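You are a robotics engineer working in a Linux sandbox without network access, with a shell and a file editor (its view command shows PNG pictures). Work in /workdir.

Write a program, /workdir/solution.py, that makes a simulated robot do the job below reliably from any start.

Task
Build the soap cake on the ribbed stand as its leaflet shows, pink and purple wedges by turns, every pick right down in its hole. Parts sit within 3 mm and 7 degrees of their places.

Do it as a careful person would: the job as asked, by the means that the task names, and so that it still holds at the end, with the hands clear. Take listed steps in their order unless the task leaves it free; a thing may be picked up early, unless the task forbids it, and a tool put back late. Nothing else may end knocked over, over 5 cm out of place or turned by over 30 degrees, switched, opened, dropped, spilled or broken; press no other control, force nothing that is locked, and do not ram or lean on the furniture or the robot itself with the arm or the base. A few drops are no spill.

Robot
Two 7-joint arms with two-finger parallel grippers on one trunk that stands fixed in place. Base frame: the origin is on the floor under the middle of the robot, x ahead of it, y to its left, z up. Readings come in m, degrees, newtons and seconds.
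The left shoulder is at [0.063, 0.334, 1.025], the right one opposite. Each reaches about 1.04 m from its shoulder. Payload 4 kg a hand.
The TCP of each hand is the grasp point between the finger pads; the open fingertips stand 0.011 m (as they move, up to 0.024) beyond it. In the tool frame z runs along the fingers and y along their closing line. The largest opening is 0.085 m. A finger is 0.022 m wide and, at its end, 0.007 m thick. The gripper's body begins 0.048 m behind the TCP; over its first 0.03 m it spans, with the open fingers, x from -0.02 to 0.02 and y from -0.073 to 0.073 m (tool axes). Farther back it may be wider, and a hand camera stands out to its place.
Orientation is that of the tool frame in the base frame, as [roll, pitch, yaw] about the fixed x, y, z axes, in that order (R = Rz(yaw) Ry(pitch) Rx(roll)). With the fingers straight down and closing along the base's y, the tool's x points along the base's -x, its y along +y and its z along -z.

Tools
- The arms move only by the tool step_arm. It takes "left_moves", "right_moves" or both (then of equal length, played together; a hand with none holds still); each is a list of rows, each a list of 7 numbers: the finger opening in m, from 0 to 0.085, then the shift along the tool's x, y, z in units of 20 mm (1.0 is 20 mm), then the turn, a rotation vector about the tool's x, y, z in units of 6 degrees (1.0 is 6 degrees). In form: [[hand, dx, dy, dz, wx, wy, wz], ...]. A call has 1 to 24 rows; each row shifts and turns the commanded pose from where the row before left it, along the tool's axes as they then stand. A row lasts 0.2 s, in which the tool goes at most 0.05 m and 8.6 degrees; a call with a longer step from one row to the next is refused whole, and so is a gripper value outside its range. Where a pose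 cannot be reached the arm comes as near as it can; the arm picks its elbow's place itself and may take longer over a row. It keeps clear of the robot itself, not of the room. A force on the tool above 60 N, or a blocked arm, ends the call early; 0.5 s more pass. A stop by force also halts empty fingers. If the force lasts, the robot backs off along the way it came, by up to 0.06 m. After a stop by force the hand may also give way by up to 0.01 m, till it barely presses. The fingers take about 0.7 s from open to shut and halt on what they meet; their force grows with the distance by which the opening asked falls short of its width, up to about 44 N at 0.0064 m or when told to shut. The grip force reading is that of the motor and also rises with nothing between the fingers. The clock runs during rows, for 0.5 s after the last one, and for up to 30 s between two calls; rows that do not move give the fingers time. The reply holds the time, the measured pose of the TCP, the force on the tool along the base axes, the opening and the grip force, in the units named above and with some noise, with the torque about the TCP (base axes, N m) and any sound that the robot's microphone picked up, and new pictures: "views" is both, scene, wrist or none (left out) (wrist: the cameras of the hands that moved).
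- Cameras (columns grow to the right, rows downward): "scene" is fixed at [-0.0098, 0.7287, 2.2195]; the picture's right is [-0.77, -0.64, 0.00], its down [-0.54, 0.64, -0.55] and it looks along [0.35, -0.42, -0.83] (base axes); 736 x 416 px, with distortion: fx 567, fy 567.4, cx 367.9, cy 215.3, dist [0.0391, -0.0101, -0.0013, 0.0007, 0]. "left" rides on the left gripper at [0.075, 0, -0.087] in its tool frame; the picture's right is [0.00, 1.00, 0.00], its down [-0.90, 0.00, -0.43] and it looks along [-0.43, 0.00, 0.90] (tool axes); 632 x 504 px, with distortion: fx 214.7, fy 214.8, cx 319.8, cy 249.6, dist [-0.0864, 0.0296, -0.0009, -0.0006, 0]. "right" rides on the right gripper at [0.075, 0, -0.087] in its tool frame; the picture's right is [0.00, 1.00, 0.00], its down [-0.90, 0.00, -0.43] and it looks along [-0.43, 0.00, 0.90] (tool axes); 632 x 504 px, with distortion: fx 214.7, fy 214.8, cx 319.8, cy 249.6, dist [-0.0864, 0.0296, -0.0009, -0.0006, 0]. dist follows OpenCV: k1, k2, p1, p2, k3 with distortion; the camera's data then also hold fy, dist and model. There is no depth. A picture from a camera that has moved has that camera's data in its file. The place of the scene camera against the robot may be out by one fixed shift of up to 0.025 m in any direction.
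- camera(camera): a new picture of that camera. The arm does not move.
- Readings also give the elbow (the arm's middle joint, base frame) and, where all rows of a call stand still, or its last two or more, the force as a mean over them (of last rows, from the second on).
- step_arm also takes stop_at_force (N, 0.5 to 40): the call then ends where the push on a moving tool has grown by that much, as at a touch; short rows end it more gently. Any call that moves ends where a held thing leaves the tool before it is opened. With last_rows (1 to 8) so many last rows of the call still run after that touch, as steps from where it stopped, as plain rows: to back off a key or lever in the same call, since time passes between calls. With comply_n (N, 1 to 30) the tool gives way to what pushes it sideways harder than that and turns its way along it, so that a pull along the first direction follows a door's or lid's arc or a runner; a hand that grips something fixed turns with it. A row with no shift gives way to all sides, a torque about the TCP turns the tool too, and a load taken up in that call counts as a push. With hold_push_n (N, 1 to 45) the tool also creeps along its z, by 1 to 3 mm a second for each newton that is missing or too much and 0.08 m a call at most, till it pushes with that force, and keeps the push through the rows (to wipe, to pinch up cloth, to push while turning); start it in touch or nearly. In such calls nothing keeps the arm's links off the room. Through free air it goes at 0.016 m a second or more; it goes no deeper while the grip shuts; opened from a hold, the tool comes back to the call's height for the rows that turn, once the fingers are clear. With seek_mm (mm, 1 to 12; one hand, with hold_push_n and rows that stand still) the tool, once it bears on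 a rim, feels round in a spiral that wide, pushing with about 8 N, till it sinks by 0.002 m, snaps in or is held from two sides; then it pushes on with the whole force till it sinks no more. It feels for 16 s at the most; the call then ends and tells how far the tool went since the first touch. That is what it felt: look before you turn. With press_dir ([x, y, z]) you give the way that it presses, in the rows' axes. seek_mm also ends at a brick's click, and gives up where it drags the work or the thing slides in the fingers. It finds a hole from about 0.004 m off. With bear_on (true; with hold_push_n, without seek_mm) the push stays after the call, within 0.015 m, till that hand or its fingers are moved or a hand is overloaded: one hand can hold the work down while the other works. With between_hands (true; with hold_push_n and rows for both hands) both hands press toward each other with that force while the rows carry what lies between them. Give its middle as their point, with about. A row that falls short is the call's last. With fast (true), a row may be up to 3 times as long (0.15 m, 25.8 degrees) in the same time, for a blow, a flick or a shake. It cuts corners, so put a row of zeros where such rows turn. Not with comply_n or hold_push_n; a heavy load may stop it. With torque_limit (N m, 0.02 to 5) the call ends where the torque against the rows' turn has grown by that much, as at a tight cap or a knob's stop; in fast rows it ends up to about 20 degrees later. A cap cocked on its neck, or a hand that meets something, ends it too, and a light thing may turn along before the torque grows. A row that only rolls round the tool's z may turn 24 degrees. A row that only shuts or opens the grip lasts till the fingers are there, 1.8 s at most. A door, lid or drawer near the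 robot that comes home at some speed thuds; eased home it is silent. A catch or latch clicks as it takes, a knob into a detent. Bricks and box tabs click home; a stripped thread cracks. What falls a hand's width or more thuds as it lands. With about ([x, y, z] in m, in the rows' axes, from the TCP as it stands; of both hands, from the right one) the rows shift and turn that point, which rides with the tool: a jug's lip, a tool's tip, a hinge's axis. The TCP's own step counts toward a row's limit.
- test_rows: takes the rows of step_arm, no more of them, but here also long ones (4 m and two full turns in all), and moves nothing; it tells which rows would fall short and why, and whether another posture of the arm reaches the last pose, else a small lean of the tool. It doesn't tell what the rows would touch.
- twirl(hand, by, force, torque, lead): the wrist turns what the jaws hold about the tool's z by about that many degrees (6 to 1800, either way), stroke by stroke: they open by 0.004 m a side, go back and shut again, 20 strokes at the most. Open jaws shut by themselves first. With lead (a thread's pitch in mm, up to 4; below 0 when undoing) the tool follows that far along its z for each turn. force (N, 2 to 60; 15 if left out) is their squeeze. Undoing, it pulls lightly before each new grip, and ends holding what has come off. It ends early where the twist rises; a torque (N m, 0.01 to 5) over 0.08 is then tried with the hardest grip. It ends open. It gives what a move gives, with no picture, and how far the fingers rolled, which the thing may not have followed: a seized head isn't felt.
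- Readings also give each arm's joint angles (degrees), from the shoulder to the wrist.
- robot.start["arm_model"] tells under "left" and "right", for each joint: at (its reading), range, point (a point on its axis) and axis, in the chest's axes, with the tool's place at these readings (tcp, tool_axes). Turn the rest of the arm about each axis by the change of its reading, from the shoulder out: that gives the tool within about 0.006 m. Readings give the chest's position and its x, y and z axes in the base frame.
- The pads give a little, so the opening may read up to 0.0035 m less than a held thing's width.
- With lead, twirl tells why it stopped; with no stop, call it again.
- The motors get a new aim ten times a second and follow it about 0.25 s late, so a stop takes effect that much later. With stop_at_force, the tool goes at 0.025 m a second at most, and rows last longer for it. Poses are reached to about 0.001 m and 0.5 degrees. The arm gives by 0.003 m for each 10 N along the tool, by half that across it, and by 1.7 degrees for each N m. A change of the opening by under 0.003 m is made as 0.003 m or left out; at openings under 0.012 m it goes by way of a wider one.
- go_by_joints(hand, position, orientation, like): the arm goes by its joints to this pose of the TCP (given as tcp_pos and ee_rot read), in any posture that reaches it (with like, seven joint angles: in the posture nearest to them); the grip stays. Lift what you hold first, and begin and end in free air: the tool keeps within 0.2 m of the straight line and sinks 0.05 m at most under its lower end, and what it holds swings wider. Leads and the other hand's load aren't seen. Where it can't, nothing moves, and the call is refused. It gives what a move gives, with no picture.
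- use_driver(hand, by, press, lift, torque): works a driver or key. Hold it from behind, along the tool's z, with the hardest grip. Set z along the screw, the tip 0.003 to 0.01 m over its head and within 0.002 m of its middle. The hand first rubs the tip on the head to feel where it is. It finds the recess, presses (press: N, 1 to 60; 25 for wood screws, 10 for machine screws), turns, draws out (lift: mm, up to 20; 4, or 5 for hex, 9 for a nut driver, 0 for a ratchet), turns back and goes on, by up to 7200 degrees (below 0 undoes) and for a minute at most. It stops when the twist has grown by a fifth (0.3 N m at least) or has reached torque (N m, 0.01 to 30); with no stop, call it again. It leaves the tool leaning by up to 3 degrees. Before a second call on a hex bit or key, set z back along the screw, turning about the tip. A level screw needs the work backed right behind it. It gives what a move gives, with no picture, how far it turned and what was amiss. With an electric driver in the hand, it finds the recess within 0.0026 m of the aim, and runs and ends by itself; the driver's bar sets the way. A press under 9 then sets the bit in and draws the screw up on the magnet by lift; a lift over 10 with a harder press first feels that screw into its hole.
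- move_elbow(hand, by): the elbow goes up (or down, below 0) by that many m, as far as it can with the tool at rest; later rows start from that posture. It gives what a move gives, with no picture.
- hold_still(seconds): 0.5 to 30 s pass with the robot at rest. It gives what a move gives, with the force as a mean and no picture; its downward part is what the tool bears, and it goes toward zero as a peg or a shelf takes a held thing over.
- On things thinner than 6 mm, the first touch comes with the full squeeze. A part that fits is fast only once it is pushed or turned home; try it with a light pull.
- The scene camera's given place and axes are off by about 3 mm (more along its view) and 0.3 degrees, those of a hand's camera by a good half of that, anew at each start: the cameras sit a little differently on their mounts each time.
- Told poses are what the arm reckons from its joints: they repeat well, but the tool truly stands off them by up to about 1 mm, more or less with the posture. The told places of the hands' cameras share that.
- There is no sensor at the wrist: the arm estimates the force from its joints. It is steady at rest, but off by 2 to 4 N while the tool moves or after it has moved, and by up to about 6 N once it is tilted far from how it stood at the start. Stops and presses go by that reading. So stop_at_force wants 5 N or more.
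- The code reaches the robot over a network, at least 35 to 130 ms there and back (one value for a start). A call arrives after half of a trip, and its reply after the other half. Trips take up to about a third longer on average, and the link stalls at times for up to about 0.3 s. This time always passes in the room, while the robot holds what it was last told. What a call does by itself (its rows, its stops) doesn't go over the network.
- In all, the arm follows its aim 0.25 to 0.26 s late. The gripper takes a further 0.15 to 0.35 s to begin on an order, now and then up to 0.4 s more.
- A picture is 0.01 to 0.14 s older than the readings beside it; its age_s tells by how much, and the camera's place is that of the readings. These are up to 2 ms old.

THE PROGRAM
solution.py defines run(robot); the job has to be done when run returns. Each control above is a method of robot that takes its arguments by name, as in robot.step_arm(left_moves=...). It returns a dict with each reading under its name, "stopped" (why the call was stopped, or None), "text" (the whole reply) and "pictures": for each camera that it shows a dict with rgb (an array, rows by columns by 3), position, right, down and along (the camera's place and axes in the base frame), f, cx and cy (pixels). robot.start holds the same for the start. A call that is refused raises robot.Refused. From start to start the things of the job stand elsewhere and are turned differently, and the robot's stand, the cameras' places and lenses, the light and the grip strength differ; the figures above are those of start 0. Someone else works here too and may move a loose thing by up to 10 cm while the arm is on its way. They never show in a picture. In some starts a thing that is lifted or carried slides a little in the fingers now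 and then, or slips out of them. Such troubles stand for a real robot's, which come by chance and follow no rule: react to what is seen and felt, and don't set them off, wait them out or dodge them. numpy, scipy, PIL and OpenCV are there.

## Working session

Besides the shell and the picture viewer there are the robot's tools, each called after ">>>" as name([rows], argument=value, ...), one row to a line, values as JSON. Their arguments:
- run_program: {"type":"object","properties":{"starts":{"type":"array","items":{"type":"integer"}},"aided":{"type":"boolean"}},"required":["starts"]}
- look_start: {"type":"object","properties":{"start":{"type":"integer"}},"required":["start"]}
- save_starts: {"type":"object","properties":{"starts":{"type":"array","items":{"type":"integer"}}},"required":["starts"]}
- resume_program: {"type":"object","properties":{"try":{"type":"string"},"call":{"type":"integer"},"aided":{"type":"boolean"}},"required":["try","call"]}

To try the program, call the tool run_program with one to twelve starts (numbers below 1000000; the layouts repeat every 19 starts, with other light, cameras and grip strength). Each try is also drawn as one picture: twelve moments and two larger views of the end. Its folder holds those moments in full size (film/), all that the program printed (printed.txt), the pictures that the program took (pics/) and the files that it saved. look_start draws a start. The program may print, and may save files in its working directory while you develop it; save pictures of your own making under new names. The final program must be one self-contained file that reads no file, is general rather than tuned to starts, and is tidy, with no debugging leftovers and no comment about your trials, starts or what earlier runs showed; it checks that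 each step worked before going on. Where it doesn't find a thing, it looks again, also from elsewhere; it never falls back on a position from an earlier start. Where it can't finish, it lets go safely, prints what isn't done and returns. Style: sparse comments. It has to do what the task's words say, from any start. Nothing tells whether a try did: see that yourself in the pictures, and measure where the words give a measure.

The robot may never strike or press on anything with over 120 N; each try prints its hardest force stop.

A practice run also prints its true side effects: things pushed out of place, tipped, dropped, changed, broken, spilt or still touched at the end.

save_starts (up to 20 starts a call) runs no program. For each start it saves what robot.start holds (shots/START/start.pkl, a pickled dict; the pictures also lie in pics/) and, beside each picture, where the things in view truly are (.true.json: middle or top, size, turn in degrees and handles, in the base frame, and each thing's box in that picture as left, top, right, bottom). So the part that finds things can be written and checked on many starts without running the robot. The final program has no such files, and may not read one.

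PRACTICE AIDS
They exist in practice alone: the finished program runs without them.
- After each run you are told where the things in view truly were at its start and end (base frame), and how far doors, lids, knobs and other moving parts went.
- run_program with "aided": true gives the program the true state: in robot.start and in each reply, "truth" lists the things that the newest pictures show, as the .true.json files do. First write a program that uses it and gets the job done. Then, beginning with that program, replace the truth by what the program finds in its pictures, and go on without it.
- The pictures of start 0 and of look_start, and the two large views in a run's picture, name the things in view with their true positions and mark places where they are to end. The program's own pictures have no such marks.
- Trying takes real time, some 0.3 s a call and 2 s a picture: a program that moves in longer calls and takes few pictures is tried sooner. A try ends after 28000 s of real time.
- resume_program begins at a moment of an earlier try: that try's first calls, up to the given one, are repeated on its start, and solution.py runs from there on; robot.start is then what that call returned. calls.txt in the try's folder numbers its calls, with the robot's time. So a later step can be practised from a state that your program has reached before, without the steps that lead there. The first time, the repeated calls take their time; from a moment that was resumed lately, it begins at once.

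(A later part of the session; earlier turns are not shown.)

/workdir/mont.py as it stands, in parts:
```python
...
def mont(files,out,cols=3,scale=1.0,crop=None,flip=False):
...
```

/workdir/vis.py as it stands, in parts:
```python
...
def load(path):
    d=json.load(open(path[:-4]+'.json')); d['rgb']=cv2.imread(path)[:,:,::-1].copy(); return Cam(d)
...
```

```bash
cd /workdir && cat src/e_plan.py && cat base.py ex1.py ex2.py dev.py data.py t7.py
```

```text
# ---------------------------------------------------------------- reach, room and grasps

UPPER_ARM, FOREARM, WRIST_TO_TCP = 0.4208, 0.3143, 0.3095
FULL_STRETCH = 0.722
DOWN = turn(X, 180)
NEVER = 100.0


class Reach:
    """The joints of an arm with its elbow up."""

    def __init__(self, shoulder):
        self.shoulder, self.side = shoulder, np.sign(shoulder[1])

    def wrist(self, poses):
        return origin(poses) - WRIST_TO_TCP * poses[..., :3, 2] - self.shoulder

    def joints(self, poses):
        wrist = self.wrist(poses)
        span = np.linalg.norm(wrist, axis=-1)
        elbow = np.arccos(np.clip((span ** 2 - UPPER_ARM ** 2 - FOREARM ** 2) / (2 * UPPER_ARM * FOREARM), -1, 1))
        lift = np.arccos(wrist[..., 2] / span) - np.arctan2(FOREARM * np.sin(elbow), UPPER_ARM + FOREARM * np.cos(elbow))
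        forearm = turn(Z, bearing(wrist)) @ turn(Y, np.degrees(lift + elbow))
        hand = np.swapaxes(forearm, -1, -2) @ poses @ turn(Z, 180)
        return np.stack([-self.side * bearing(wrist), np.degrees(lift), 0 * span, np.degrees(elbow),
                         self.side * bearing(hand[..., :3, 2]), angle(hand[..., :3, 2], Z),
                         self.side * bearing(hand[..., 2, :3] * (-1, 1, 1))], -1)

    def strain(self, poses):
        """Zero for an easy pose, NEVER or more for one out of range."""
        span, joints = np.linalg.norm(self.wrist(poses), axis=-1), abs(self.joints(poses))
        limits = [(span, 0.685, FULL_STRETCH), (-span, -0.38, -0.3), (joints[..., 0], 70, 100), (joints[..., 4], 65, 100),
                  (-joints[..., 5], -32, -14), (joints[..., 5], 100, 113), (joints[..., 6], 125, 162)]
        shares = np.maximum([(value - easy) / (last - easy) for value, easy, last in limits], 0)
        return np.sum(shares ** 2 + NEVER * (shares > 1), 0)

    def eased(self, poses):
        """The poses, leaned about the TCP as far as the arm needs to get there."""
        for _ in range(6):
            wrist = self.wrist(poses)
            excess = np.maximum(np.linalg.norm(wrist, axis=-1) - (FULL_STRETCH - 4 * MM), 0)
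            poses = turned(poses, turn(unit(np.cross(poses[..., :3, 2], wrist)), np.degrees(excess / WRIST_TO_TCP)), origin(poses))
        return poses


def gaps(poses, points, things, limit):
    """For each pose, the distance of the points from the bench and from each of the things near them."""
    world = apply(poses.reshape(-1, 4, 4), points)
    result = [np.minimum(world[..., 2].min(1) - BENCH, limit)]
    for solid, pose in bodies_of(things):
        corners = apply(pose, solid.points)
        low, high = corners.min(0) - limit, corners.max(0) + limit
        rows, columns = np.nonzero(world[..., 2] < high[2])
        near = world[rows, columns]
        keep = np.all((near[:, :2] > low[:2]) & (near[:, :2] < high[:2]), 1)
        if keep.any():
            result.append(np.full(len(world), limit))
            np.minimum.at(result[-1], rows[keep], solid.distance(apply(inverse(pose), near[keep]), limit))
    return np.reshape(result, (-1,) + poses.shape[:-2])


def nearby(things, point, reach=0.16):
    return [thing for thing in things if np.linalg.norm((thing.middle - point)[:2]) < reach + thing.kind.body.radius]


def crowding(poses, points, things):
    gap = gaps(poses, points, things, 6 * MM)
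    return np.sum(ramp(gap, 6 * MM, 0) ** 3 * 3 + np.maximum(-gap, 0) / MM * 3, 0)


@lru_cache(maxsize=None)
def grasps(kind, flipped=False):
    """Tool poses in the thing's frame, by way of holding and by spin about its axis, and how poor each way is."""
    if kind.stem:
        top, depths = (18 * MM, [(2, 0), (6, 0.5)]) if kind.hole else (10 * MM, [(-3, 0), (1.5, 0.5)] if flipped else [(2, 0)])
    else:
        top, depths = kind.height, [(57, 0.8), (51, 0.4), (44, 0)] if kind.spins else [(15, 0), (25, 0.4)]
    poses, costs = [], []
    for depth, cost in depths:
        for pitch in np.arange(-60, 61, 7.5):
            side = 1 if pitch >= 0 else -1
            corner = np.array([side * 11 * MM * (1 - abs(pitch) / 45), 0, depth * MM])
            pose = shift(corner) @ turn(Y, pitch) @ DOWN @ shift([-side * 11 * MM, 0, -tip_reach(kind.width)])
            poses.append(shift(top * Z) @ turn(Y, 180) @ pose if flipped else pose)
            costs.append(cost + (pitch / 35) ** 2)
    spins = turn(Z, np.arange(0, 360, 10) if kind.spins else [90, -90])
    poses = shift(kind.body.centre * (1, 1, 0)) @ spins @ np.array(poses)[:, None]
    if not kind.spins:
        return poses.reshape(-1, 1, 4, 4), np.repeat(costs, 2)
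    return poses, np.array(costs)


def wide_for(kind):
    return round(kind.width + 9 * MM, 3)


@lru_cache(maxsize=None)
def working_points(kind):
    """The room that the hand takes while it opens and shuts on this kind."""
    return np.r_[hand_points(wide_for(kind)), hand_points(kind.width)[hand_points(kind.width)[:, 2] > tip_reach(kind.width) - 6 * MM]]


def pose_costs(reaches, poses, kind, things):
    """For each arm, how poor each of the tool poses is."""
    costs = np.array([reach.strain(poses) for reach in reaches]) + NEVER * (poses[..., 2, 2] > -0.4)
    open_to_some = costs.min(0) < NEVER
    if open_to_some.any():
        costs[:, open_to_some] += crowding(poses[open_to_some], working_points(kind), nearby(things, origin(poses).mean((0, 1))))
    return costs


def best_poses(reaches, poses, kind, things, extra=0):
    """For each arm and way of holding: the least cost, and the tool pose that has it."""
    costs = pose_costs(reaches, poses, kind, things) + extra
    return costs.min(-1), poses[np.arange(len(poses)), costs.argmin(-1)]


def taking(reaches, thing, things, flipped=False):
    poses, costs = grasps(thing.kind, flipped)
    return best_poses(reaches, thing.pose @ poses, thing.kind, [other for other in things if other is not thing], costs[:, None])


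def putting(reaches, kind, seat, holds, things):
    """As best_poses, for the holds at the seat. A wedge that is out of reach may come down leaning on its inner edge."""
    if kind.spins:
        return best_poses(reaches, seat @ holds, kind, things)
    leans = np.array([0, 2, 4, 6])
    tipped = turned(np.eye(4), turn(Y, -leans), np.array([-27 * MM, 0, 0]))
    return best_poses(reaches, seat @ tipped @ holds, kind, things, 0.7 * leans)
import numpy as np, cv2, pickle, time
from scipy.spatial.transform import Rotation as Rot
np.set_printoptions(precision=4,suppress=True,linewidth=170)
OUT = np.diag([1., -1., -1.])
CAM = np.array([0.075,0,-0.087])
def unit(v): v=np.asarray(v,float); return v/np.linalg.norm(v)
def turn(v): return Rot.from_rotvec(np.radians(v)).as_matrix()
def rz(a): return turn([0,0,a])
def wrap(a): return (a+180)%360-180
def attitude(lean, yaw):
    return turn([lean[1],-lean[0],0])@rz(yaw)@OUT
def split(R):
    z=R[:,2]; h=np.hypot(z[0],z[1])
    lean=z[:2]/max(h,1e-9)*np.degrees(np.arctan2(h,-z[2]))
    x=turn([lean[1],-lean[0],0]).T@R[:,0]
    return lean,np.degrees(np.arctan2(x[1],x[0]))
def pose(head,tilt,yaw=None):
    h=np.radians(head); return attitude(tilt*np.array([np.cos(h),np.sin(h)]), head if yaw is None else yaw)
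class Arm:
    def __init__(s, robot, name):
        s.robot, s.name = robot, name; s.side=1 if name=='left' else -1
        s.sh=np.array([0.06,0.33*s.side,1.025])
        s.take(robot.start); s.grip = 0.085
    def take(s, r):
        s.r = r
        s.p = np.array(r[s.name+'_tcp_pos']); s.R = Rot.from_euler('xyz', r[s.name+'_ee_rot'], degrees=True).as_matrix()
        s.w = r[s.name+'_gripper_width']; s.F = np.array(r[s.name+'_force']); s.q=np.array(r[s.name+'_joint angles'])
    def joints(s,p,R):
        w=np.array(p)-0.3095*R[:,2]-s.sh; d=np.linalg.norm(w); a,b=0.4208,0.3143
        az=np.degrees(np.arctan2(w[1],w[0]))
        j4=np.degrees(np.arccos(np.clip((d*d-a*a-b*b)/(2*a*b),-1,1)))
        j2=np.degrees(np.arccos(w[2]/d)-np.arccos(np.clip((d*d+a*a-b*b)/(2*a*d),-1,1)))
        M=(rz(az)@turn([0,j2+j4,0])).T@R@rz(180)
        j5,j6,j7=Rot.from_matrix(M).as_euler('ZYZ',degrees=True)
        return d,np.array([-s.side*az,j2,0,j4,s.side*j5,j6,s.side*j7])
    def heading(s,p,R):
        w=np.array(p)-0.3095*R[:,2]-s.sh; az=np.degrees(np.arctan2(w[1],w[0]))
        l,y=split(R); return l,az+wrap(y-az)
    def rows(s, p, R, step=0.04, ang=8):
        l0,y0=s.heading(s.p,s.R);l1,y1=s.heading(p,R)
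        n = max(1, int(np.ceil(max(np.linalg.norm(p-s.p)/step, (np.linalg.norm(l1-l0)+abs(y1-y0))/ang))))
        out = []; Rk = s.R
        for k in range(1,n+1):
            Rn=attitude(l0+(l1-l0)*k/n,y0+(y1-y0)*k/n)
            out.append([s.grip]+list(Rk.T@(p-s.p)/n/0.02)+list(np.degrees(Rot.from_matrix(Rk.T@Rn).as_rotvec())/6))
            Rk = Rn
        return [[float(x) for x in r] for r in out]
    def play(s, rows, **kw):
        for i in range(0, len(rows), 24):
            r = s.robot.step_arm(**{s.name+'_moves': rows[i:i+24]}, **kw); s.take(r)
            if r['stopped']: print('stopped', r['stopped']); break
        return r
    def err(s,p,R): return f"err {((s.p-p)*1000).round(1)} {np.degrees(Rot.from_matrix(R.T@s.R).as_rotvec()).round(1)} t {s.r['time_s']}"
    def go(s, p, R=None, step=0.04, rest=0, **kw):
        p = np.array(p, float); R = s.R if R is None else R
        r = s.play(s.rows(p, R, step)+[[s.grip,0,0,0,0,0,0]]*rest, **kw)
        d,q=s.joints(p,R)
        pass
        return r
    def home(s,p,R):
        d,q=s.joints(p,R)
        r=s.robot.go_by_joints(hand=s.name,position=[float(x) for x in p],orientation=Rot.from_matrix(R).as_euler('xyz',degrees=True).tolist(),like=q.tolist()); s.take(r)
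        pass
    def jaw(s, w):
        s.grip = w; return s.play([[w,0,0,0,0,0,0]])
LOG=[]
def snap(robot, arms, name, tag=''):
    h = robot.hold_still(seconds=0.5)
    r = robot.camera(camera=name); pic = r['pictures'][name]
    for a in arms: a.take(h)
    LOG.append(dict(tag=tag, name=name, pic=pic, read={k:v for k,v in h.items() if k not in('pictures','text')}, truth=r.get('truth')))
    return r
def dump(): pickle.dump(LOG, open('log.pkl','wb'))
def run(robot):
    L, R = Arm(robot,'left'), Arm(robot,'right')
    log=[]
    def keep(r,name):
        log.append(dict(name=name,pic=r['pictures'][name],read={k:v for k,v in r.items() if k not in('pictures','text','truth')},truth=r.get('truth')))
    keep(robot.start,'left');keep(robot.start,'right')
    L.home([0.5,0.48,0.98],pose(0,15)); R.home([0.5,-0.48,0.98],pose(0,15))
    for a in (L,R):
        for x,y,z,t in ((0.53,0.48,0.93,15),(0.53,0.28,0.93,15),(0.53,0.09,0.93,15),(0.72,0.09,0.9,22),(0.72,0.28,0.9,22),(0.72,0.48,0.9,22)):
            r=a.go([x,y*a.side,z],pose(0,t),rest=2,views='wrist'); keep(r,a.name)
    pickle.dump(log,open('log.pkl','wb'))
def run(robot):
    L, R = Arm(robot,'left'), Arm(robot,'right')
    L.home([0.5,0.48,0.98],pose(0,15)); R.home([0.5,-0.48,0.98],pose(0,15))
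    G=pose(0,0,-90)
    L.grip=0.05
    L.go([0.673,0.269,0.86],G,rest=1,views='wrist')
    L.go([0.673,0.269,0.80],G,rest=1);L.go([0.673,0.269,0.77],G,step=0.01,rest=2,views='wrist'); print(L.err(np.array([0.673,0.269,0.77]),G),L.F)
    L.jaw(0.0); print('w',L.w)
    L.go([0.673,0.269,0.90],G,rest=1,views='wrist')
    A=pose(-90,90,-90); m=np.array([0.55,0,0.98])
    L.go([0.55,0.2,1.0],pose(-90,45,-90)); L.go(m+[0,0.017,0],A,rest=2,views='wrist'); print('L',L.q,L.err(m+[0,0.017,0],A))
    B=pose(90,90,0); R.grip=0.055
    R.go([0.55,-0.25,1.0],pose(90,45,0)); 
    for d in (0.12,0.08,0.05,0.03,0.017):
        p=m+[0,-d,0]
        try:
            r=R.go(p,B,step=0.02,rest=2,views='wrist' if d in(0.08,0.017) else 'none'); print(d,'R',R.q,R.err(p,B),R.F)
        except robot.Refused as e: print('refused',d,e); return
    print(r['text'][-600:])
    R.jaw(0.0); print('w',R.w,R.F,R.r['left_force'])
    robot.camera(camera='left');robot.camera(camera='scene')
    L.take(R.r);L.jaw(0.05); L.go(m+[0,0.12,0],A,step=0.02,rest=2,views='wrist')
    r=R.go(R.p,B,rest=2,views='wrist'); print('w',R.w)
import glob,pickle,time,sys
for f in sorted(glob.glob('/workdir/src/[a-y]_*.py')): exec(compile(open(f).read(),f,'exec'))
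from data import survey,truth
from mont import mont
np.set_printoptions(precision=4,suppress=True,linewidth=170)
def tool_of(read,name):
    T=shift(read[name+'_tcp_pos']); T[:3,:3]=Rotation.from_euler('xyz',read[name+'_ee_rot'],degrees=True).as_matrix(); return T
def views_of(s,cal=True):
    out=[]
    L=survey(s)[2:]
    for name in('left','right'):
        E=[e for e in L if e['name']==name]
        V=[View(e['pic'],tool_of(e['read'],name),MOUNT,0.085) for e in E]
        tint=np.median([v.tint for v in V],0); M=find_mount(V) if cal else MOUNT
        out+=[View(e['pic'],tool_of(e['read'],name),M,0.085,tint) for e in E]
    return out
def draw(view,items,centre=None,half=50,zoom=4,edges=False,gain=True):
    im=view.rgb*(160/np.exp(view.level) if gain else 1)
    im=np.clip(im,0,255).astype(np.uint8)[:,:,::-1]
    if centre is None: o=np.zeros(2); im=cv2.resize(im,None,fx=zoom,fy=zoom,interpolation=cv2.INTER_CUBIC)
    else:
        o=view.project(centre).round()-half
        im=cv2.warpAffine(np.ascontiguousarray(im),np.array([[zoom,0,-(o[0]-.5)*zoom-.5],[0,zoom,-(o[1]-.5)*zoom-.5]]),(2*half*zoom,2*half*zoom),flags=cv2.INTER_CUBIC)
    im=np.ascontiguousarray(im)
    for marks,pose in items:
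        for solid,col in marks:
            P,uv,n=view.outline(solid,pose)
            if not len(P): continue
            for p in (uv-o+.5)*zoom-.5: cv2.circle(im,tuple(np.round(p).astype(int).tolist()),1 if zoom>1 else 0,(255,0,0),-1)
            if edges:
                d,q=view.edges(uv,n,col,3)
                for p,qq in zip((uv+n*d[:,None]-o+.5)*zoom-.5,q):
                    if qq>0.2: cv2.circle(im,tuple(np.round(p).astype(int).tolist()),1,(0,int(255*qq),255-int(255*qq)),-1)
    return im
import pickle,glob,numpy as np
def survey(s):
    f=glob.glob(f'runs/00[78]_start{s}/log.pkl')[0]
    return pickle.load(open(f,'rb'))
def truth(s):
    out={}
    for e in survey(s):
        for t in e['truth'] or []:
            key=(t['name'],tuple(np.round(t['centre'],2)))
            out[key]=t
    return list(out.values())
from dev import *
from multiprocessing import Pool
F=pickle.load(open('v/found.pkl','rb'));K={k.name:k for k in [*COUNTS,STAND,BOARD]}
RS=[Reach(np.array([0.06,0.33*s,1.025])) for s in(1,-1)]
def one(s):
    cv2.setNumThreads(1)
    known=[Thing(K[n],p,sc) for n,p,sc in F[s]]
    for t in known:
        if t.kind is PINK and t.pose[2,2]<0: t.pose=t.pose@shift(0.045*Z)@turn(X,180)
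    things=known+Survey(views_of(s)).clutter(known);st=known[0].pose
    t0=time.time();txt=f'{s}:'
    cell=lambda c,z=0: st@turn(Z,45*c)@shift([CELL_RADIUS,0,z])
    for kind,seats in ((PINK,[cell(c) for c in(0,2,6,4)]),(PURPLE,[cell(c) for c in(1,7,3,5)]),(CREAM,[cell(c,0.045) for c in(0,2,6,4)]),(RED,[cell(c,0.045) for c in(1,7,3,5)]),(CORE,[st]),(GREEN,[st@shift(0.075*Z)]),(YELLOW,[st@shift(0.093*Z)])):
        txt+=' |'
        loose=[t for t in known if t.kind is kind]
        for seat in seats:
            pc,pp=putting(RS,kind,seat,grasps(kind)[0],things);opts=[]
            for t in loose:
                tc,tp=taking(RS,t,things);c=tc+pc;a,g=np.unravel_index(c.argmin(),c.shape);opts.append((c.min(),t,a,g,tc[a,g],tp[a,g]))
            c,t,a,g,tc,tp=min(opts,key=lambda o:o[0])
            lean=angle((pp[a,g]@inverse(grasps(kind)[0][g,0]))[:3,2],Z)
            txt+=f' {"LR"[a]}{angle(pp[a,g][:3,2],-Z):.0f}:{c:.1f}'+(f'~{lean:.0f}' if lean>1 else '')+(f'(pick {tc:.0f} at {t.middle[:2].round(2)} tilt {angle(t.pose[:3,2],Z):.0f})' if tc>5 else '')
            loose.remove(t);t.pose=seat
    return txt+f' {time.time()-t0:.0f}s'
if __name__=='__main__':
    with Pool(2) as p:
        for r in p.map(one,[int(a) for a in sys.argv[1:]] or range(19),1): print(r)
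```

View /workdir/start0/pics/000_scene.png

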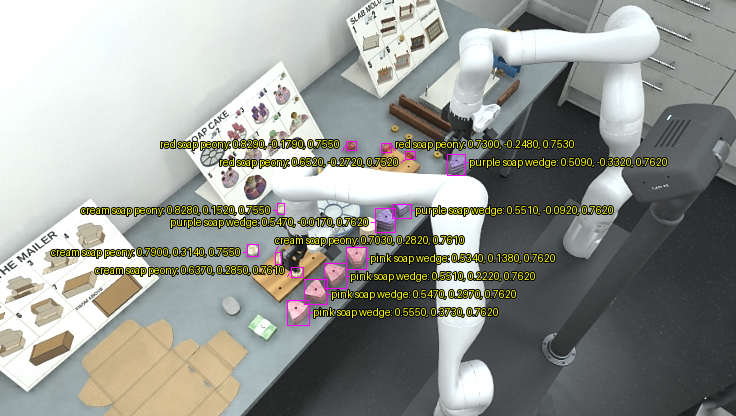

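```bash
cd /workdir && export OMP_NUM_THREADS=1 OPENBLAS_NUM_THREADS=1 && cat t3.py mont.py && time python t3.py 2>&1 | tail -30
```

```text
from dev import *
from multiprocessing import Pool
def one(s):
    cv2.setNumThreads(1)
    t=time.time();V=views_of(s);S=Survey(V);st=S.stand();known=[st];T=truth(s);txt=f'{s} z{st.pose[2,3]*1000:.0f}'
    err=[];B=S.boards();known+=B
    for k,n in COUNTS.items():
        F=S.find(k,n,known);known+=F;txt+=f' |{k.colour[:3]}'
        for f in F:
            tl=angle(f.pose[:3,2],Z);txt+=f' {f.score*100:.0f}'+(f'/{tl:.0f}' if tl>2 else '')
            C=[t_ for t_ in T if t_['name'].split()[0]==k.name.split()[0] ]
            if C:
                c=apply(f.pose,np.array([0,0,0.003]) if k.stem else k.body.centre)
                b=min(C,key=lambda t_:np.linalg.norm(c-t_['centre']));e=(c-b['centre'])/MM
                dy=0 if k.spins else wrap(bearing(f.pose[:3,0])-b['yaw'])
                if np.linalg.norm(e)>3.5 or abs(tl-b['tilt'])>6 or abs(dy)>3: txt+=f'(!{e.round(0)} t{b["tilt"]} dy{dy:.0f})'
                else: err.append((k.colour,b['tilt'],*e,dy,*(f.pose[:3,:3].T@e)))
        if len(F)<n: txt+=' MISSING'
    txt+=f' |B {[round(float(b.score),2) for b in B]} {time.time()-t:.0f}s'
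    return txt,[(k.kind.name,k.pose,k.score) for k in known],err
if __name__=='__main__':
    ss=[int(a) for a in sys.argv[1:]] or range(19)
    with Pool(2) as p: R=p.map(one,ss,1)
    for r in R: print(r[0])
    if len(sys.argv)==1: pickle.dump([r[1] for r in R],open('v/found.pkl','wb'))
    E=[e for r in R for e in r[2]]
    for c in('pink','purple','cream','red'):
        for lean in (0,1):
            a=np.array([e[2:] for e in E if e[0]==c and (e[1]>5)==lean])
            if len(a): print(c,lean,len(a),a.mean(0).round(2),a.std(0).round(2))
import sys,cv2,numpy as np,glob
def mont(files,out,cols=3,scale=1.0,crop=None,flip=False):
    a=[]
    for f in files:
        im=cv2.imread(f) if isinstance(f,str) else f
        if crop: im=im[crop[1]:crop[3],crop[0]:crop[2]]
        if flip: im=im[::-1,::-1]
        im=cv2.resize(im,None,fx=scale,fy=scale,interpolation=cv2.INTER_CUBIC if scale>1 else cv2.INTER_AREA)
        if isinstance(f,str): cv2.putText(im,f.split('/')[-1][:-4],(5,15),0,0.5,(0,255,255),1)
        a.append(im)
    h=max(x.shape[0] for x in a);w=max(x.shape[1] for x in a)
    a=[cv2.copyMakeBorder(x,0,h-x.shape[0],0,w-x.shape[1],0) for x in a]
    while len(a)%cols:a.append(a[0]*0)
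    cv2.imwrite(out,np.vstack([np.hstack(a[i:i+cols]) for i in range(0,len(a),cols)]))
0 z770 |ivo 93 |pin 92 85 80 80 |pur 94 81 76 75 |gre 94 |yel 68 |red 87/41 87 84 83/41 |cre 79 77 73 72 |B [0.83, 0.76] 16s
1 z771 |ivo 80 |pin 86 84 81 78 |pur 86 79 75 68 |gre 89 |yel 67 |red 88/41 87 86 80 |cre 79 71(![ 1. -1. -2.] t160 dy0) 65 65 |B [0.77, 0.61] 14s
2 z768 |ivo 67 |pin 68 66 64 61 |pur 90 85 61 60 |gre 69 |yel 65 |red 85 74 69 68/41 |cre 78/180 65 64 60 |B [0.64, 0.67] 20s
3 z770 |ivo 90 |pin 82 78 76 76 |pur 86 81 74 71 |gre 91 |yel 58 |red 91 90/41 86 81 |cre 80/41 76 75 73 |B [0.76, 0.74] 16s
4 z769 |ivo 93 |pin 93 88 84 80 |pur 83 79 76 76 |gre 80 |yel 63 |red 85 81 80 77 |cre 80 76 75 67/41 |B [0.74, 0.61] 18s
5 z770 |ivo 84 |pin 86 86 85 78 |pur 82 79 77 77 |gre 79 |yel 62 |red 90 87 84 84 |cre 83 76 76 76 |B [0.76, 0.71] 17s
6 z771 |ivo 63 |pin 85 73 69 66 |pur 71 62 62 55 |gre 54 |yel 55 |red 89 73 71 65 |cre 84 82 79 68 |B [0.81, 0.67] 18s
7 z769 |ivo 87 |pin 102 87 86 76 |pur 75 71 68 61 |gre 92 |yel 74 |red 90 89 87/41 83/41 |cre 81 77/41 76 75/41 |B [0.66, 0.64] 14s
8 z771 |ivo 88 |pin 84 82 81 72 |pur 96 88 80 74 |gre 88 |yel 65 |red 92 81 81 78 |cre 81 78 74 71 |B [0.79, 0.64] 17s
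9 z770 |ivo 85 |pin 83 82 77 77 |pur 89 80 79 75 |gre 68/32 |yel 40 |red 90/41 88 83 77 |cre 75 74 74 69 |B [0.75, 0.79] 20s
10 z769 |ivo 88 |pin 90 84 75 73 |pur 82 81 79 75 |gre 91 |yel 57 |red 87 86 85 79 |cre 80 78 78 72 |B [0.75, 0.8] 15s
11 z770 |ivo 90 |pin 93 89 85 85 |pur 90 80 75 75 |gre 99 |yel 60 |red 91 88 87 86 |cre 83 83 82 75/41 |B [0.8, 0.77] 14s
12 z771 |ivo 75 |pin 74 73 72 58 |pur 74 74 74 68 |gre 91 |yel 73 |red 89 86 84 81 |cre 80 78 78 75/41 |B [0.77, 0.73] 18s
13 z769 |ivo 92 |pin 93 90 89 84 |pur 79 78 78 74 |gre 79/32 |yel 64 |red 91/41 90/41 88 83 |cre 80 79/41 74 73/41 |B [0.81, 0.65] 17s
14 z768 |ivo 85 |pin 82 80 77 69 |pur 71 70 69 59 |gre 66 |yel 67 |red 80 79 74 74 |cre 80 75 67/41 64 |B [0.71, 0.67] 22s
15 z769 |ivo 81 |pin 99 93 90 83 |pur 85 85 79 79 |gre 96 |yel 66 |red 89 86 84 82/41 |cre 81 79 77 73 |B [0.77, 0.65] 15s
16 z768 |ivo 72 |pin 98 91 80 70 |pur 75 73 72 58 |gre 94 |yel 57/31 |red 85/41 82 80/41 73 |cre 84/41 82 80 73 |B [0.74, 0.79] 19s
17 z770 |ivo 73 |pin 95 94 87 83 |pur 80 78 73 70 |gre 81/32 |yel 65 |red 85/41 83 78 78 |cre 82 82 76/41 73/41 |B [0.68, 0.85] 17s
18 z770 |ivo 80 |pin 85 82 81 80 |pur 64 63 61 55 |gre 90 |yel 58/32 |red 90/41 87 83 83 |cre 84 82 80 77 |B [0.81, 0.79] 17s
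pink 0 76 [ 0.27  0.32  0.32  0.03  0.05 -0.02  0.32] [0.5  0.61 0.26 0.37 0.58 0.68 0.26]
purple 0 76 [ 0.44  0.48  0.3   0.04  0.04 -0.03  0.3 ] [0.58 0.63 0.21 0.39 0.74 0.77 0.21]
cream 0 62 [ 0.2   0.36 -0.03  0.    0.2   0.35 -0.03] [0.57 0.73 0.07 0.   0.57 0.73 0.07]
cream 1 13 [-0.1   0.53 -0.25  0.   -0.49  0.34 -0.7 ] [0.83 1.01 0.45 0.   0.65 0.89 0.45]
red 0 61 [0.43 0.66 0.02 0.   0.44 0.64 0.02] [0.69 0.77 0.09 0.   0.7  0.77 0.09]
red 1 15 [ 0.14  0.03 -0.17  0.    0.11 -0.16 -0.12] [0.46 0.92 0.48 0.   0.79 0.56 0.59]
real	2m51.098s
user	5m16.172s
sys	0m7.567s
```

```bash
cd /workdir && ls runs runs/009_start2 runs/009_start2/pics && cat runs/009_start2/printed.txt && cat runs/009_start2/calls.txt | head -30
```

```text
runs:
002_start1
003_start0
004_start0
005_start0
006_start0
007_start1
007_start10
007_start2
007_start3
007_start4
007_start5
007_start6
007_start7
007_start8
007_start9
008_start0
008_start11
008_start12
008_start13
008_start14
008_start15
008_start16
008_start17
008_start18
009_start2

runs/009_start2:
calls.txt
film
film.png
pics
printed.txt
solution.py

runs/009_start2/pics:
000_left.json
000_left.png
000_right.json
000_right.png
000_scene.json
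000_scene.png
005_left.json
005_left.png
007_left.json
007_left.png
010_left.json
010_left.png
013_left.json
013_left.png
017_right.json
017_right.png
020_right.json
020_right.png
023_left.json
023_left.png
024_scene.json
024_scene.png
026_left.json
026_left.png
027_right.json
027_right.png
err [0.2 0.  0.3] [ 0.2 -0.1  0. ] t 19.6 [1.2 0.  1.2]
w 0.0324
L [-34.5  80.3 -66.4  95.9 -41.3  39.7 130.2] err [ 0.5  0.6 -0.5] [ 0.1  0.2 -0.1] t 27.1
0.12 R [-30.   61.7 -30.4  94.6 -64.5  74.4  55.7] err [ 0.9 -0.6  0.9] [ 0.2  0.3 -0. ] t 31.3 [-0.2  1.7  1.5]
0.08 R [-26.4  62.  -32.   95.8 -67.5  70.5  57.3] err [-0.4  0.2 -0.3] [ 0.1 -0.1  0. ] t 32.9 [-0.9  1.7  2.6]
0.05 R [-23.7  62.3 -33.3  96.2 -70.   67.6  58.4] err [-0.1  0.3 -0.1] [ 0.1 -0.1  0. ] t 34.3 [-2.2  0.7  1.5]
0.03 R [-21.9  62.5 -34.1  96.4 -71.6  65.8  59.1] err [-0.2 -0.1  0. ] [ 0.1 -0.1  0. ] t 35.4 [-1.5  0.3  1.1]
0.017 R [-20.6  62.3 -34.5  96.4 -72.6  64.4  59. ] err [ 0.6 -0.5  0.3] [-0.4 -0.   0.1] t 36.6 [-1.3  0.2  0. ]
oint angles: [-34.5, 80.3, -66.4, 95.9, -41.2, 39.6, 130.1]
left_elbow: [0.3961, 0.5719, 1.101]
right_tcp_pos: [0.5506, -0.0175, 0.9803]
right_ee_rot: [-90.4, 0.1, 0.0]
right_force: [-1.3, 0.2, 0.0]
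right_mean force: [-1.29, 0.41, 0.01]
right_wrist_torque: [0.04, -0.26, 0.02]
right_gripper_width: 0.0552
right_finger_force: 0.1
right_joint angles: [-20.6, 62.3, -34.5, 96.4, -72.6, 64.4, 59.0]
right_elbow: [0.4049, -0.467, 1.2239]
right joints allow a turn about the tool's z of: [230.0, -220.0]
chest position: [-0.0, 0.0002, 1.0248]
chest axes: [[1.0, 0.0, 0.0], [0.0, 1.0, 0.0], [0.0, 0.0, 1.0]]
w 0.0324 [-1.6 -1.3  0.3] [4.8, -1.6, 1.3]
w 0.0324
1 6.6 s go_by_joints
2 13.1 s go_by_joints
3 16.6 s step_arm
4 17.8 s step_arm
5 19.6 s step_arm
6 21.4 s step_arm
7 23.1 s step_arm
8 24.9 s step_arm
9 27.1 s step_arm
10 29.0 s step_arm
11 31.3 s step_arm
12 32.9 s step_arm
13 34.3 s step_arm
14 35.4 s step_arm
15 36.6 s step_arm
16 38.7 s step_arm
17 38.7 s camera
18 38.8 s camera
19 40.8 s step_arm
20 43.0 s step_arm
21 44.1 s step_arm
```

```bash
cd /workdir && python - <<'E'
from mont import mont
import glob
f=sorted(glob.glob('runs/008_start17/pics/*_left.png'))[1:]+sorted(glob.glob('runs/008_start17/pics/*_right.png'))[1:]
print(f)
mont([f[1],f[2],f[7],f[8]],'v/m.png',cols=2,scale=1.0)
mont(sorted(glob.glob('runs/009_start2/pics/0[0-2]*_[lr]*.png'))[2:],'v/m2.png',cols=3,scale=0.7)
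E
```

```text
['runs/008_start17/pics/005_left.png', 'runs/008_start17/pics/006_left.png', 'runs/008_start17/pics/007_left.png', 'runs/008_start17/pics/009_left.png', 'runs/008_start17/pics/010_left.png', 'runs/008_start17/pics/011_left.png', 'runs/008_start17/pics/013_right.png', 'runs/008_start17/pics/014_right.png', 'runs/008_start17/pics/015_right.png', 'runs/008_start17/pics/017_right.png', 'runs/008_start17/pics/018_right.png', 'runs/008_start17/pics/019_right.png']
```

View /workdir/v/m.png

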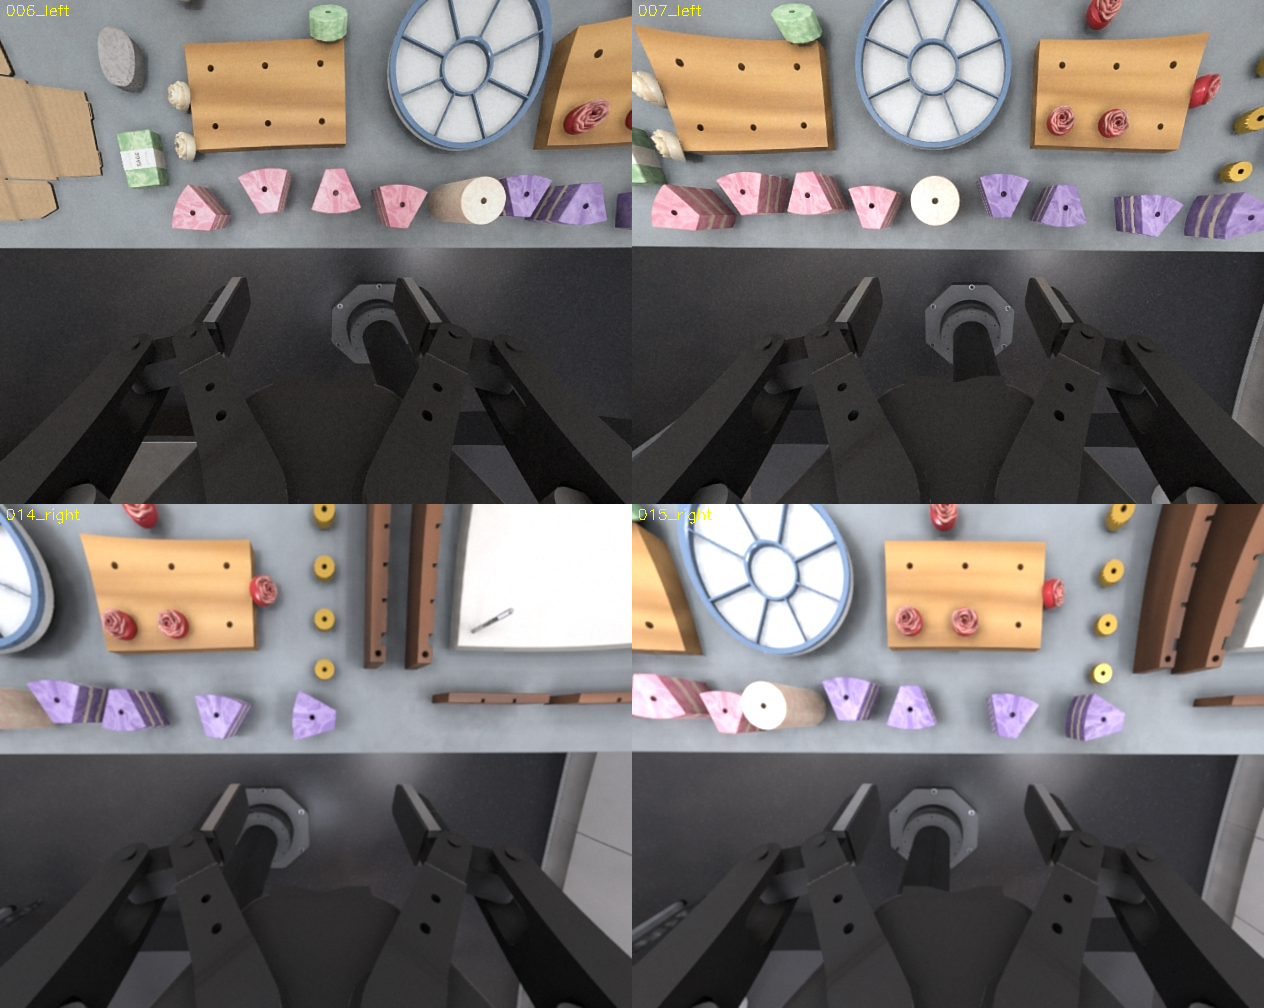

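View /workdir/v/m2.png

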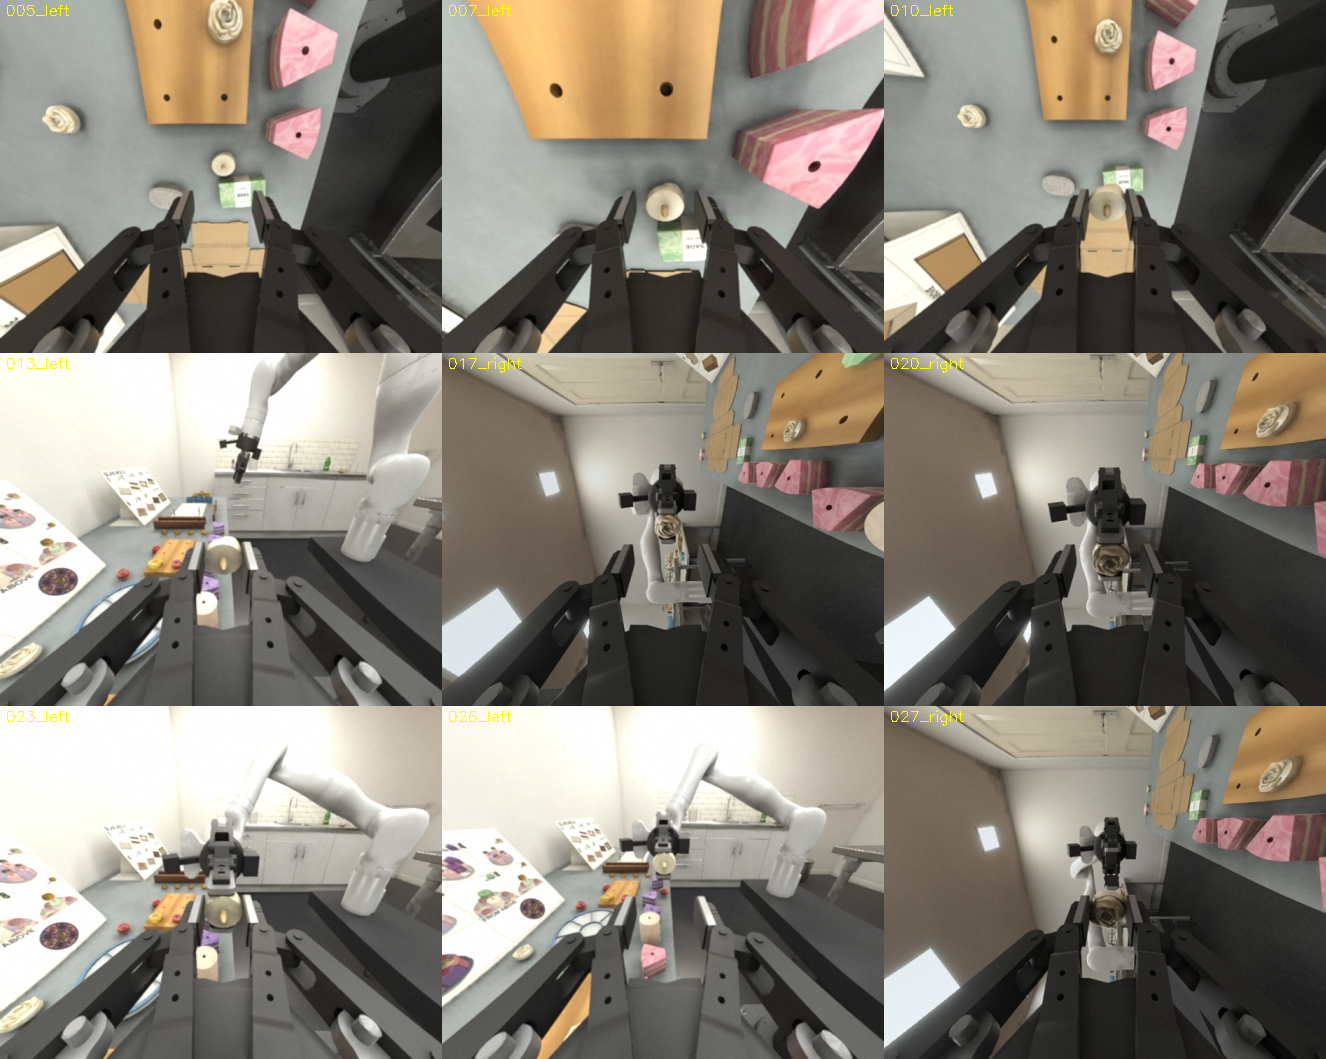

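```bash
cd /workdir && python - <<'E'
import pickle,glob,numpy as np
for s in (0,3,7,12):
    d=pickle.load(open(f'shots/{s}/start.pkl','rb'))
    print(s,d['chest position'],d['chest axes'],[ (j['point']) for j in d['arm_model']['left']['joints'][:2]] if 'joints' in d['arm_model']['left'] else d['arm_model']['left'])
print(d.keys()); print(d['arm_model']['right']); print({k:(v if k!='rgb' else v.shape) for k,v in d['pictures']['left'].items()})
E
```

```text
0 [-0.0001, 0.0002, 1.0248] [[1.0, 0.0004, 0.0], [-0.0004, 1.0, 0.0], [0.0, 0.0, 1.0]] {'at': [39.29, 28.34, 63.6, 81.12, -25.31, 85.73, -156.85], 'range': [[-175.0, 175.0], [-126.0, 126.0], [-175.0, 175.0], [2.0, 145.0], [-175.0, 175.0], [-117.0, 117.0], [-175.0, 175.0]], 'point': [[0.06, 0.33, -0.1284], [0.0634, 0.3342, 0.0], [0.1447, 0.2759, 0.1852], [0.2241, 0.2073, 0.3676], [0.4172, 0.2839, 0.3498], [0.5144, 0.3255, 0.3421], [0.5148, 0.3252, 0.1746]], 'axis': [[0.0, 0.0, -1.0], [0.6332, 0.774, 0.0], [0.3674, -0.3006, 0.8802], [-0.3286, 0.8433, 0.4252], [0.9164, 0.3937, -0.0727], [-0.3949, 0.9187, -0.0013], [0.0021, -0.0005, -1.0]], 'slides': [False, False, False, False, False, False, False], 'tcp': [0.5151, 0.3252, 0.0326], 'tool_axes': [[-1.0, -0.0019, -0.0021], [-0.0019, 1.0, -0.0005], [0.0021, -0.0005, -1.0]]}
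3 [-0.0001, 0.0, 1.0248] [[1.0, 0.0004, 0.0], [-0.0004, 1.0, 0.0], [0.0, 0.0, 1.0]] {'at': [-5.46, 31.05, -40.24, 81.09, 20.16, 75.11, 144.1], 'range': [[-175.0, 175.0], [-126.0, 126.0], [-175.0, 175.0], [2.0, 145.0], [-175.0, 175.0], [-117.0, 117.0], [-175.0, 175.0]], 'point': [[0.06, 0.33, -0.1284], [0.0595, 0.3354, 0.0], [0.1669, 0.352, 0.1802], [0.2719, 0.3572, 0.3626], [0.4321, 0.2339, 0.3113], [0.515, 0.1738, 0.2841], [0.515, 0.1736, 0.1167]], 'axis': [[0.0, 0.0, -1.0], [-0.0951, 0.9955, 0.0], [0.5135, 0.0491, 0.8567], [0.4783, 0.8125, -0.3332], [0.7833, -0.5663, -0.2563], [0.5859, 0.8104, -0.0001], [0.0005, -0.0004, -1.0]], 'slides': [False, False, False, False, False, False, False], 'tcp': [0.515, 0.1735, -0.0254], 'tool_axes': [[-1.0, -0.0006, -0.0005], [-0.0006, 1.0, -0.0004], [0.0005, -0.0004, -1.0]]}
7 [0.0001, 0.0002, 1.0248] [[1.0, 0.0004, 0.0], [-0.0004, 1.0, 0.0], [0.0, 0.0, 1.0]] {'at': [-6.86, 27.43, -37.52, 80.89, 16.67, 77.32, 148.69], 'range': [[-175.0, 175.0], [-126.0, 126.0], [-175.0, 175.0], [2.0, 145.0], [-175.0, 175.0], [-117.0, 117.0], [-175.0, 175.0]], 'point': [[0.06, 0.33, -0.1284], [0.0594, 0.3353, 0.0], [0.1548, 0.3532, 0.1867], [0.2482, 0.3594, 0.3753], [0.4193, 0.2486, 0.3312], [0.5076, 0.195, 0.3078], [0.5074, 0.1948, 0.1404]], 'axis': [[0.0, 0.0, -1.0], [-0.1195, 0.9928, 0.0], [0.4573, 0.055, 0.8876], [0.4419, 0.8521, -0.2805], [0.8344, -0.5053, -0.2202], [0.5178, 0.8555, -0.0007], [-0.0009, -0.0003, -1.0]], 'slides': [False, False, False, False, False, False, False], 'tcp': [0.5072, 0.1947, -0.0017], 'tool_axes': [[-1.0, -0.0021, 0.0009], [-0.0021, 1.0, -0.0003], [-0.0009, -0.0003, -1.0]]}
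12 [-0.0001, 0.0, 1.0247] [[1.0, 0.0004, 0.0], [-0.0004, 1.0, 0.0], [0.0, 0.0, 1.0]] {'at': [-8.34, 19.64, -47.91, 82.03, 14.48, 84.53, 140.7], 'range': [[-175.0, 175.0], [-126.0, 126.0], [-175.0, 175.0], [2.0, 145.0], [-175.0, 175.0], [-117.0, 117.0], [-175.0, 175.0]], 'point': [[0.06, 0.33, -0.1284], [0.0592, 0.3353, 0.0], [0.1283, 0.3519, 0.1981], [0.1945, 0.3573, 0.3979], [0.3514, 0.2212, 0.3802], [0.433, 0.1543, 0.3704], [0.4332, 0.1538, 0.2029]], 'axis': [[0.0, 0.0, -1.0], [-0.1451, 0.9894, 0.0], [0.3326, 0.0488, 0.9418], [0.5942, 0.7646, -0.2495], [0.7714, -0.6297, -0.0925], [0.6323, 0.7747, -0.0005], [0.0018, -0.0021, -1.0]], 'slides': [False, False, False, False, False, False, False], 'tcp': [0.4335, 0.1535, 0.0609], 'tool_axes': [[-1.0, -0.0013, -0.0018], [-0.0013, 1.0, -0.0021], [0.0018, -0.0021, -1.0]]}
dict_keys(['stopped', 'text', 'time_s', 'left_tcp_pos', 'left_ee_rot', 'left_force', 'left_wrist_torque', 'left_gripper_width', 'left_finger_force', 'left_joint angles', 'left_elbow', 'right_tcp_pos', 'right_ee_rot', 'right_force', 'right_wrist_torque', 'right_gripper_width', 'right_finger_force', 'right_joint angles', 'right_elbow', 'chest position', 'chest axes', 'pictures', 'arm_model'])
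{'at': [-50.68, 38.61, -91.66, 93.73, 38.48, 88.03, 137.16], 'range': [[-175.0, 175.0], [-126.0, 126.0], [-175.0, 175.0], [2.0, 145.0], [-175.0, 175.0], [-117.0, 117.0], [-175.0, 175.0]], 'point': [[0.06, -0.33, -0.1284], [0.0558, -0.3334, 0.0], [0.1341, -0.439, 0.1644], [0.214, -0.5368, 0.3328], [0.3632, -0.3912, 0.3299], [0.4406, -0.3189, 0.3264], [0.4404, -0.3184, 0.1589]], 'axis': [[0.0, 0.0, 1.0], [0.7737, 0.6336, 0.0], [-0.3954, 0.4828, -0.7814], [-0.5173, 0.586, 0.6238], [-0.7317, -0.6809, 0.0329], [-0.6812, 0.7321, 0.0023], [0.0005, -0.0027, 1.0]], 'slides': [False, False, False, False, False, False, False], 'tcp': [0.4403, -0.318, 0.0169], 'tool_axes': [[-1.0, -0.0016, 0.0005], [-0.0016, 1.0, 0.0027], [-0.0005, 0.0027, -1.0]]}
{'position': array([0.358 , 0.1531, 1.1717]), 'right': array([-0.0021,  1.    , -0.0022]), 'down': array([0.9016, 0.0028, 0.4327]), 'along': array([ 0.4327, -0.0012, -0.9016]), 'f': 214.7, 'cx': 319.8, 'cy': 249.6, 'fy': 214.8, 'dist': array([-0.0864,  0.0296, -0.0009, -0.0006,  0.    ]), 'model': 'radial', 'age_s': 0.042, 'rgb': (504, 632, 3)}
```

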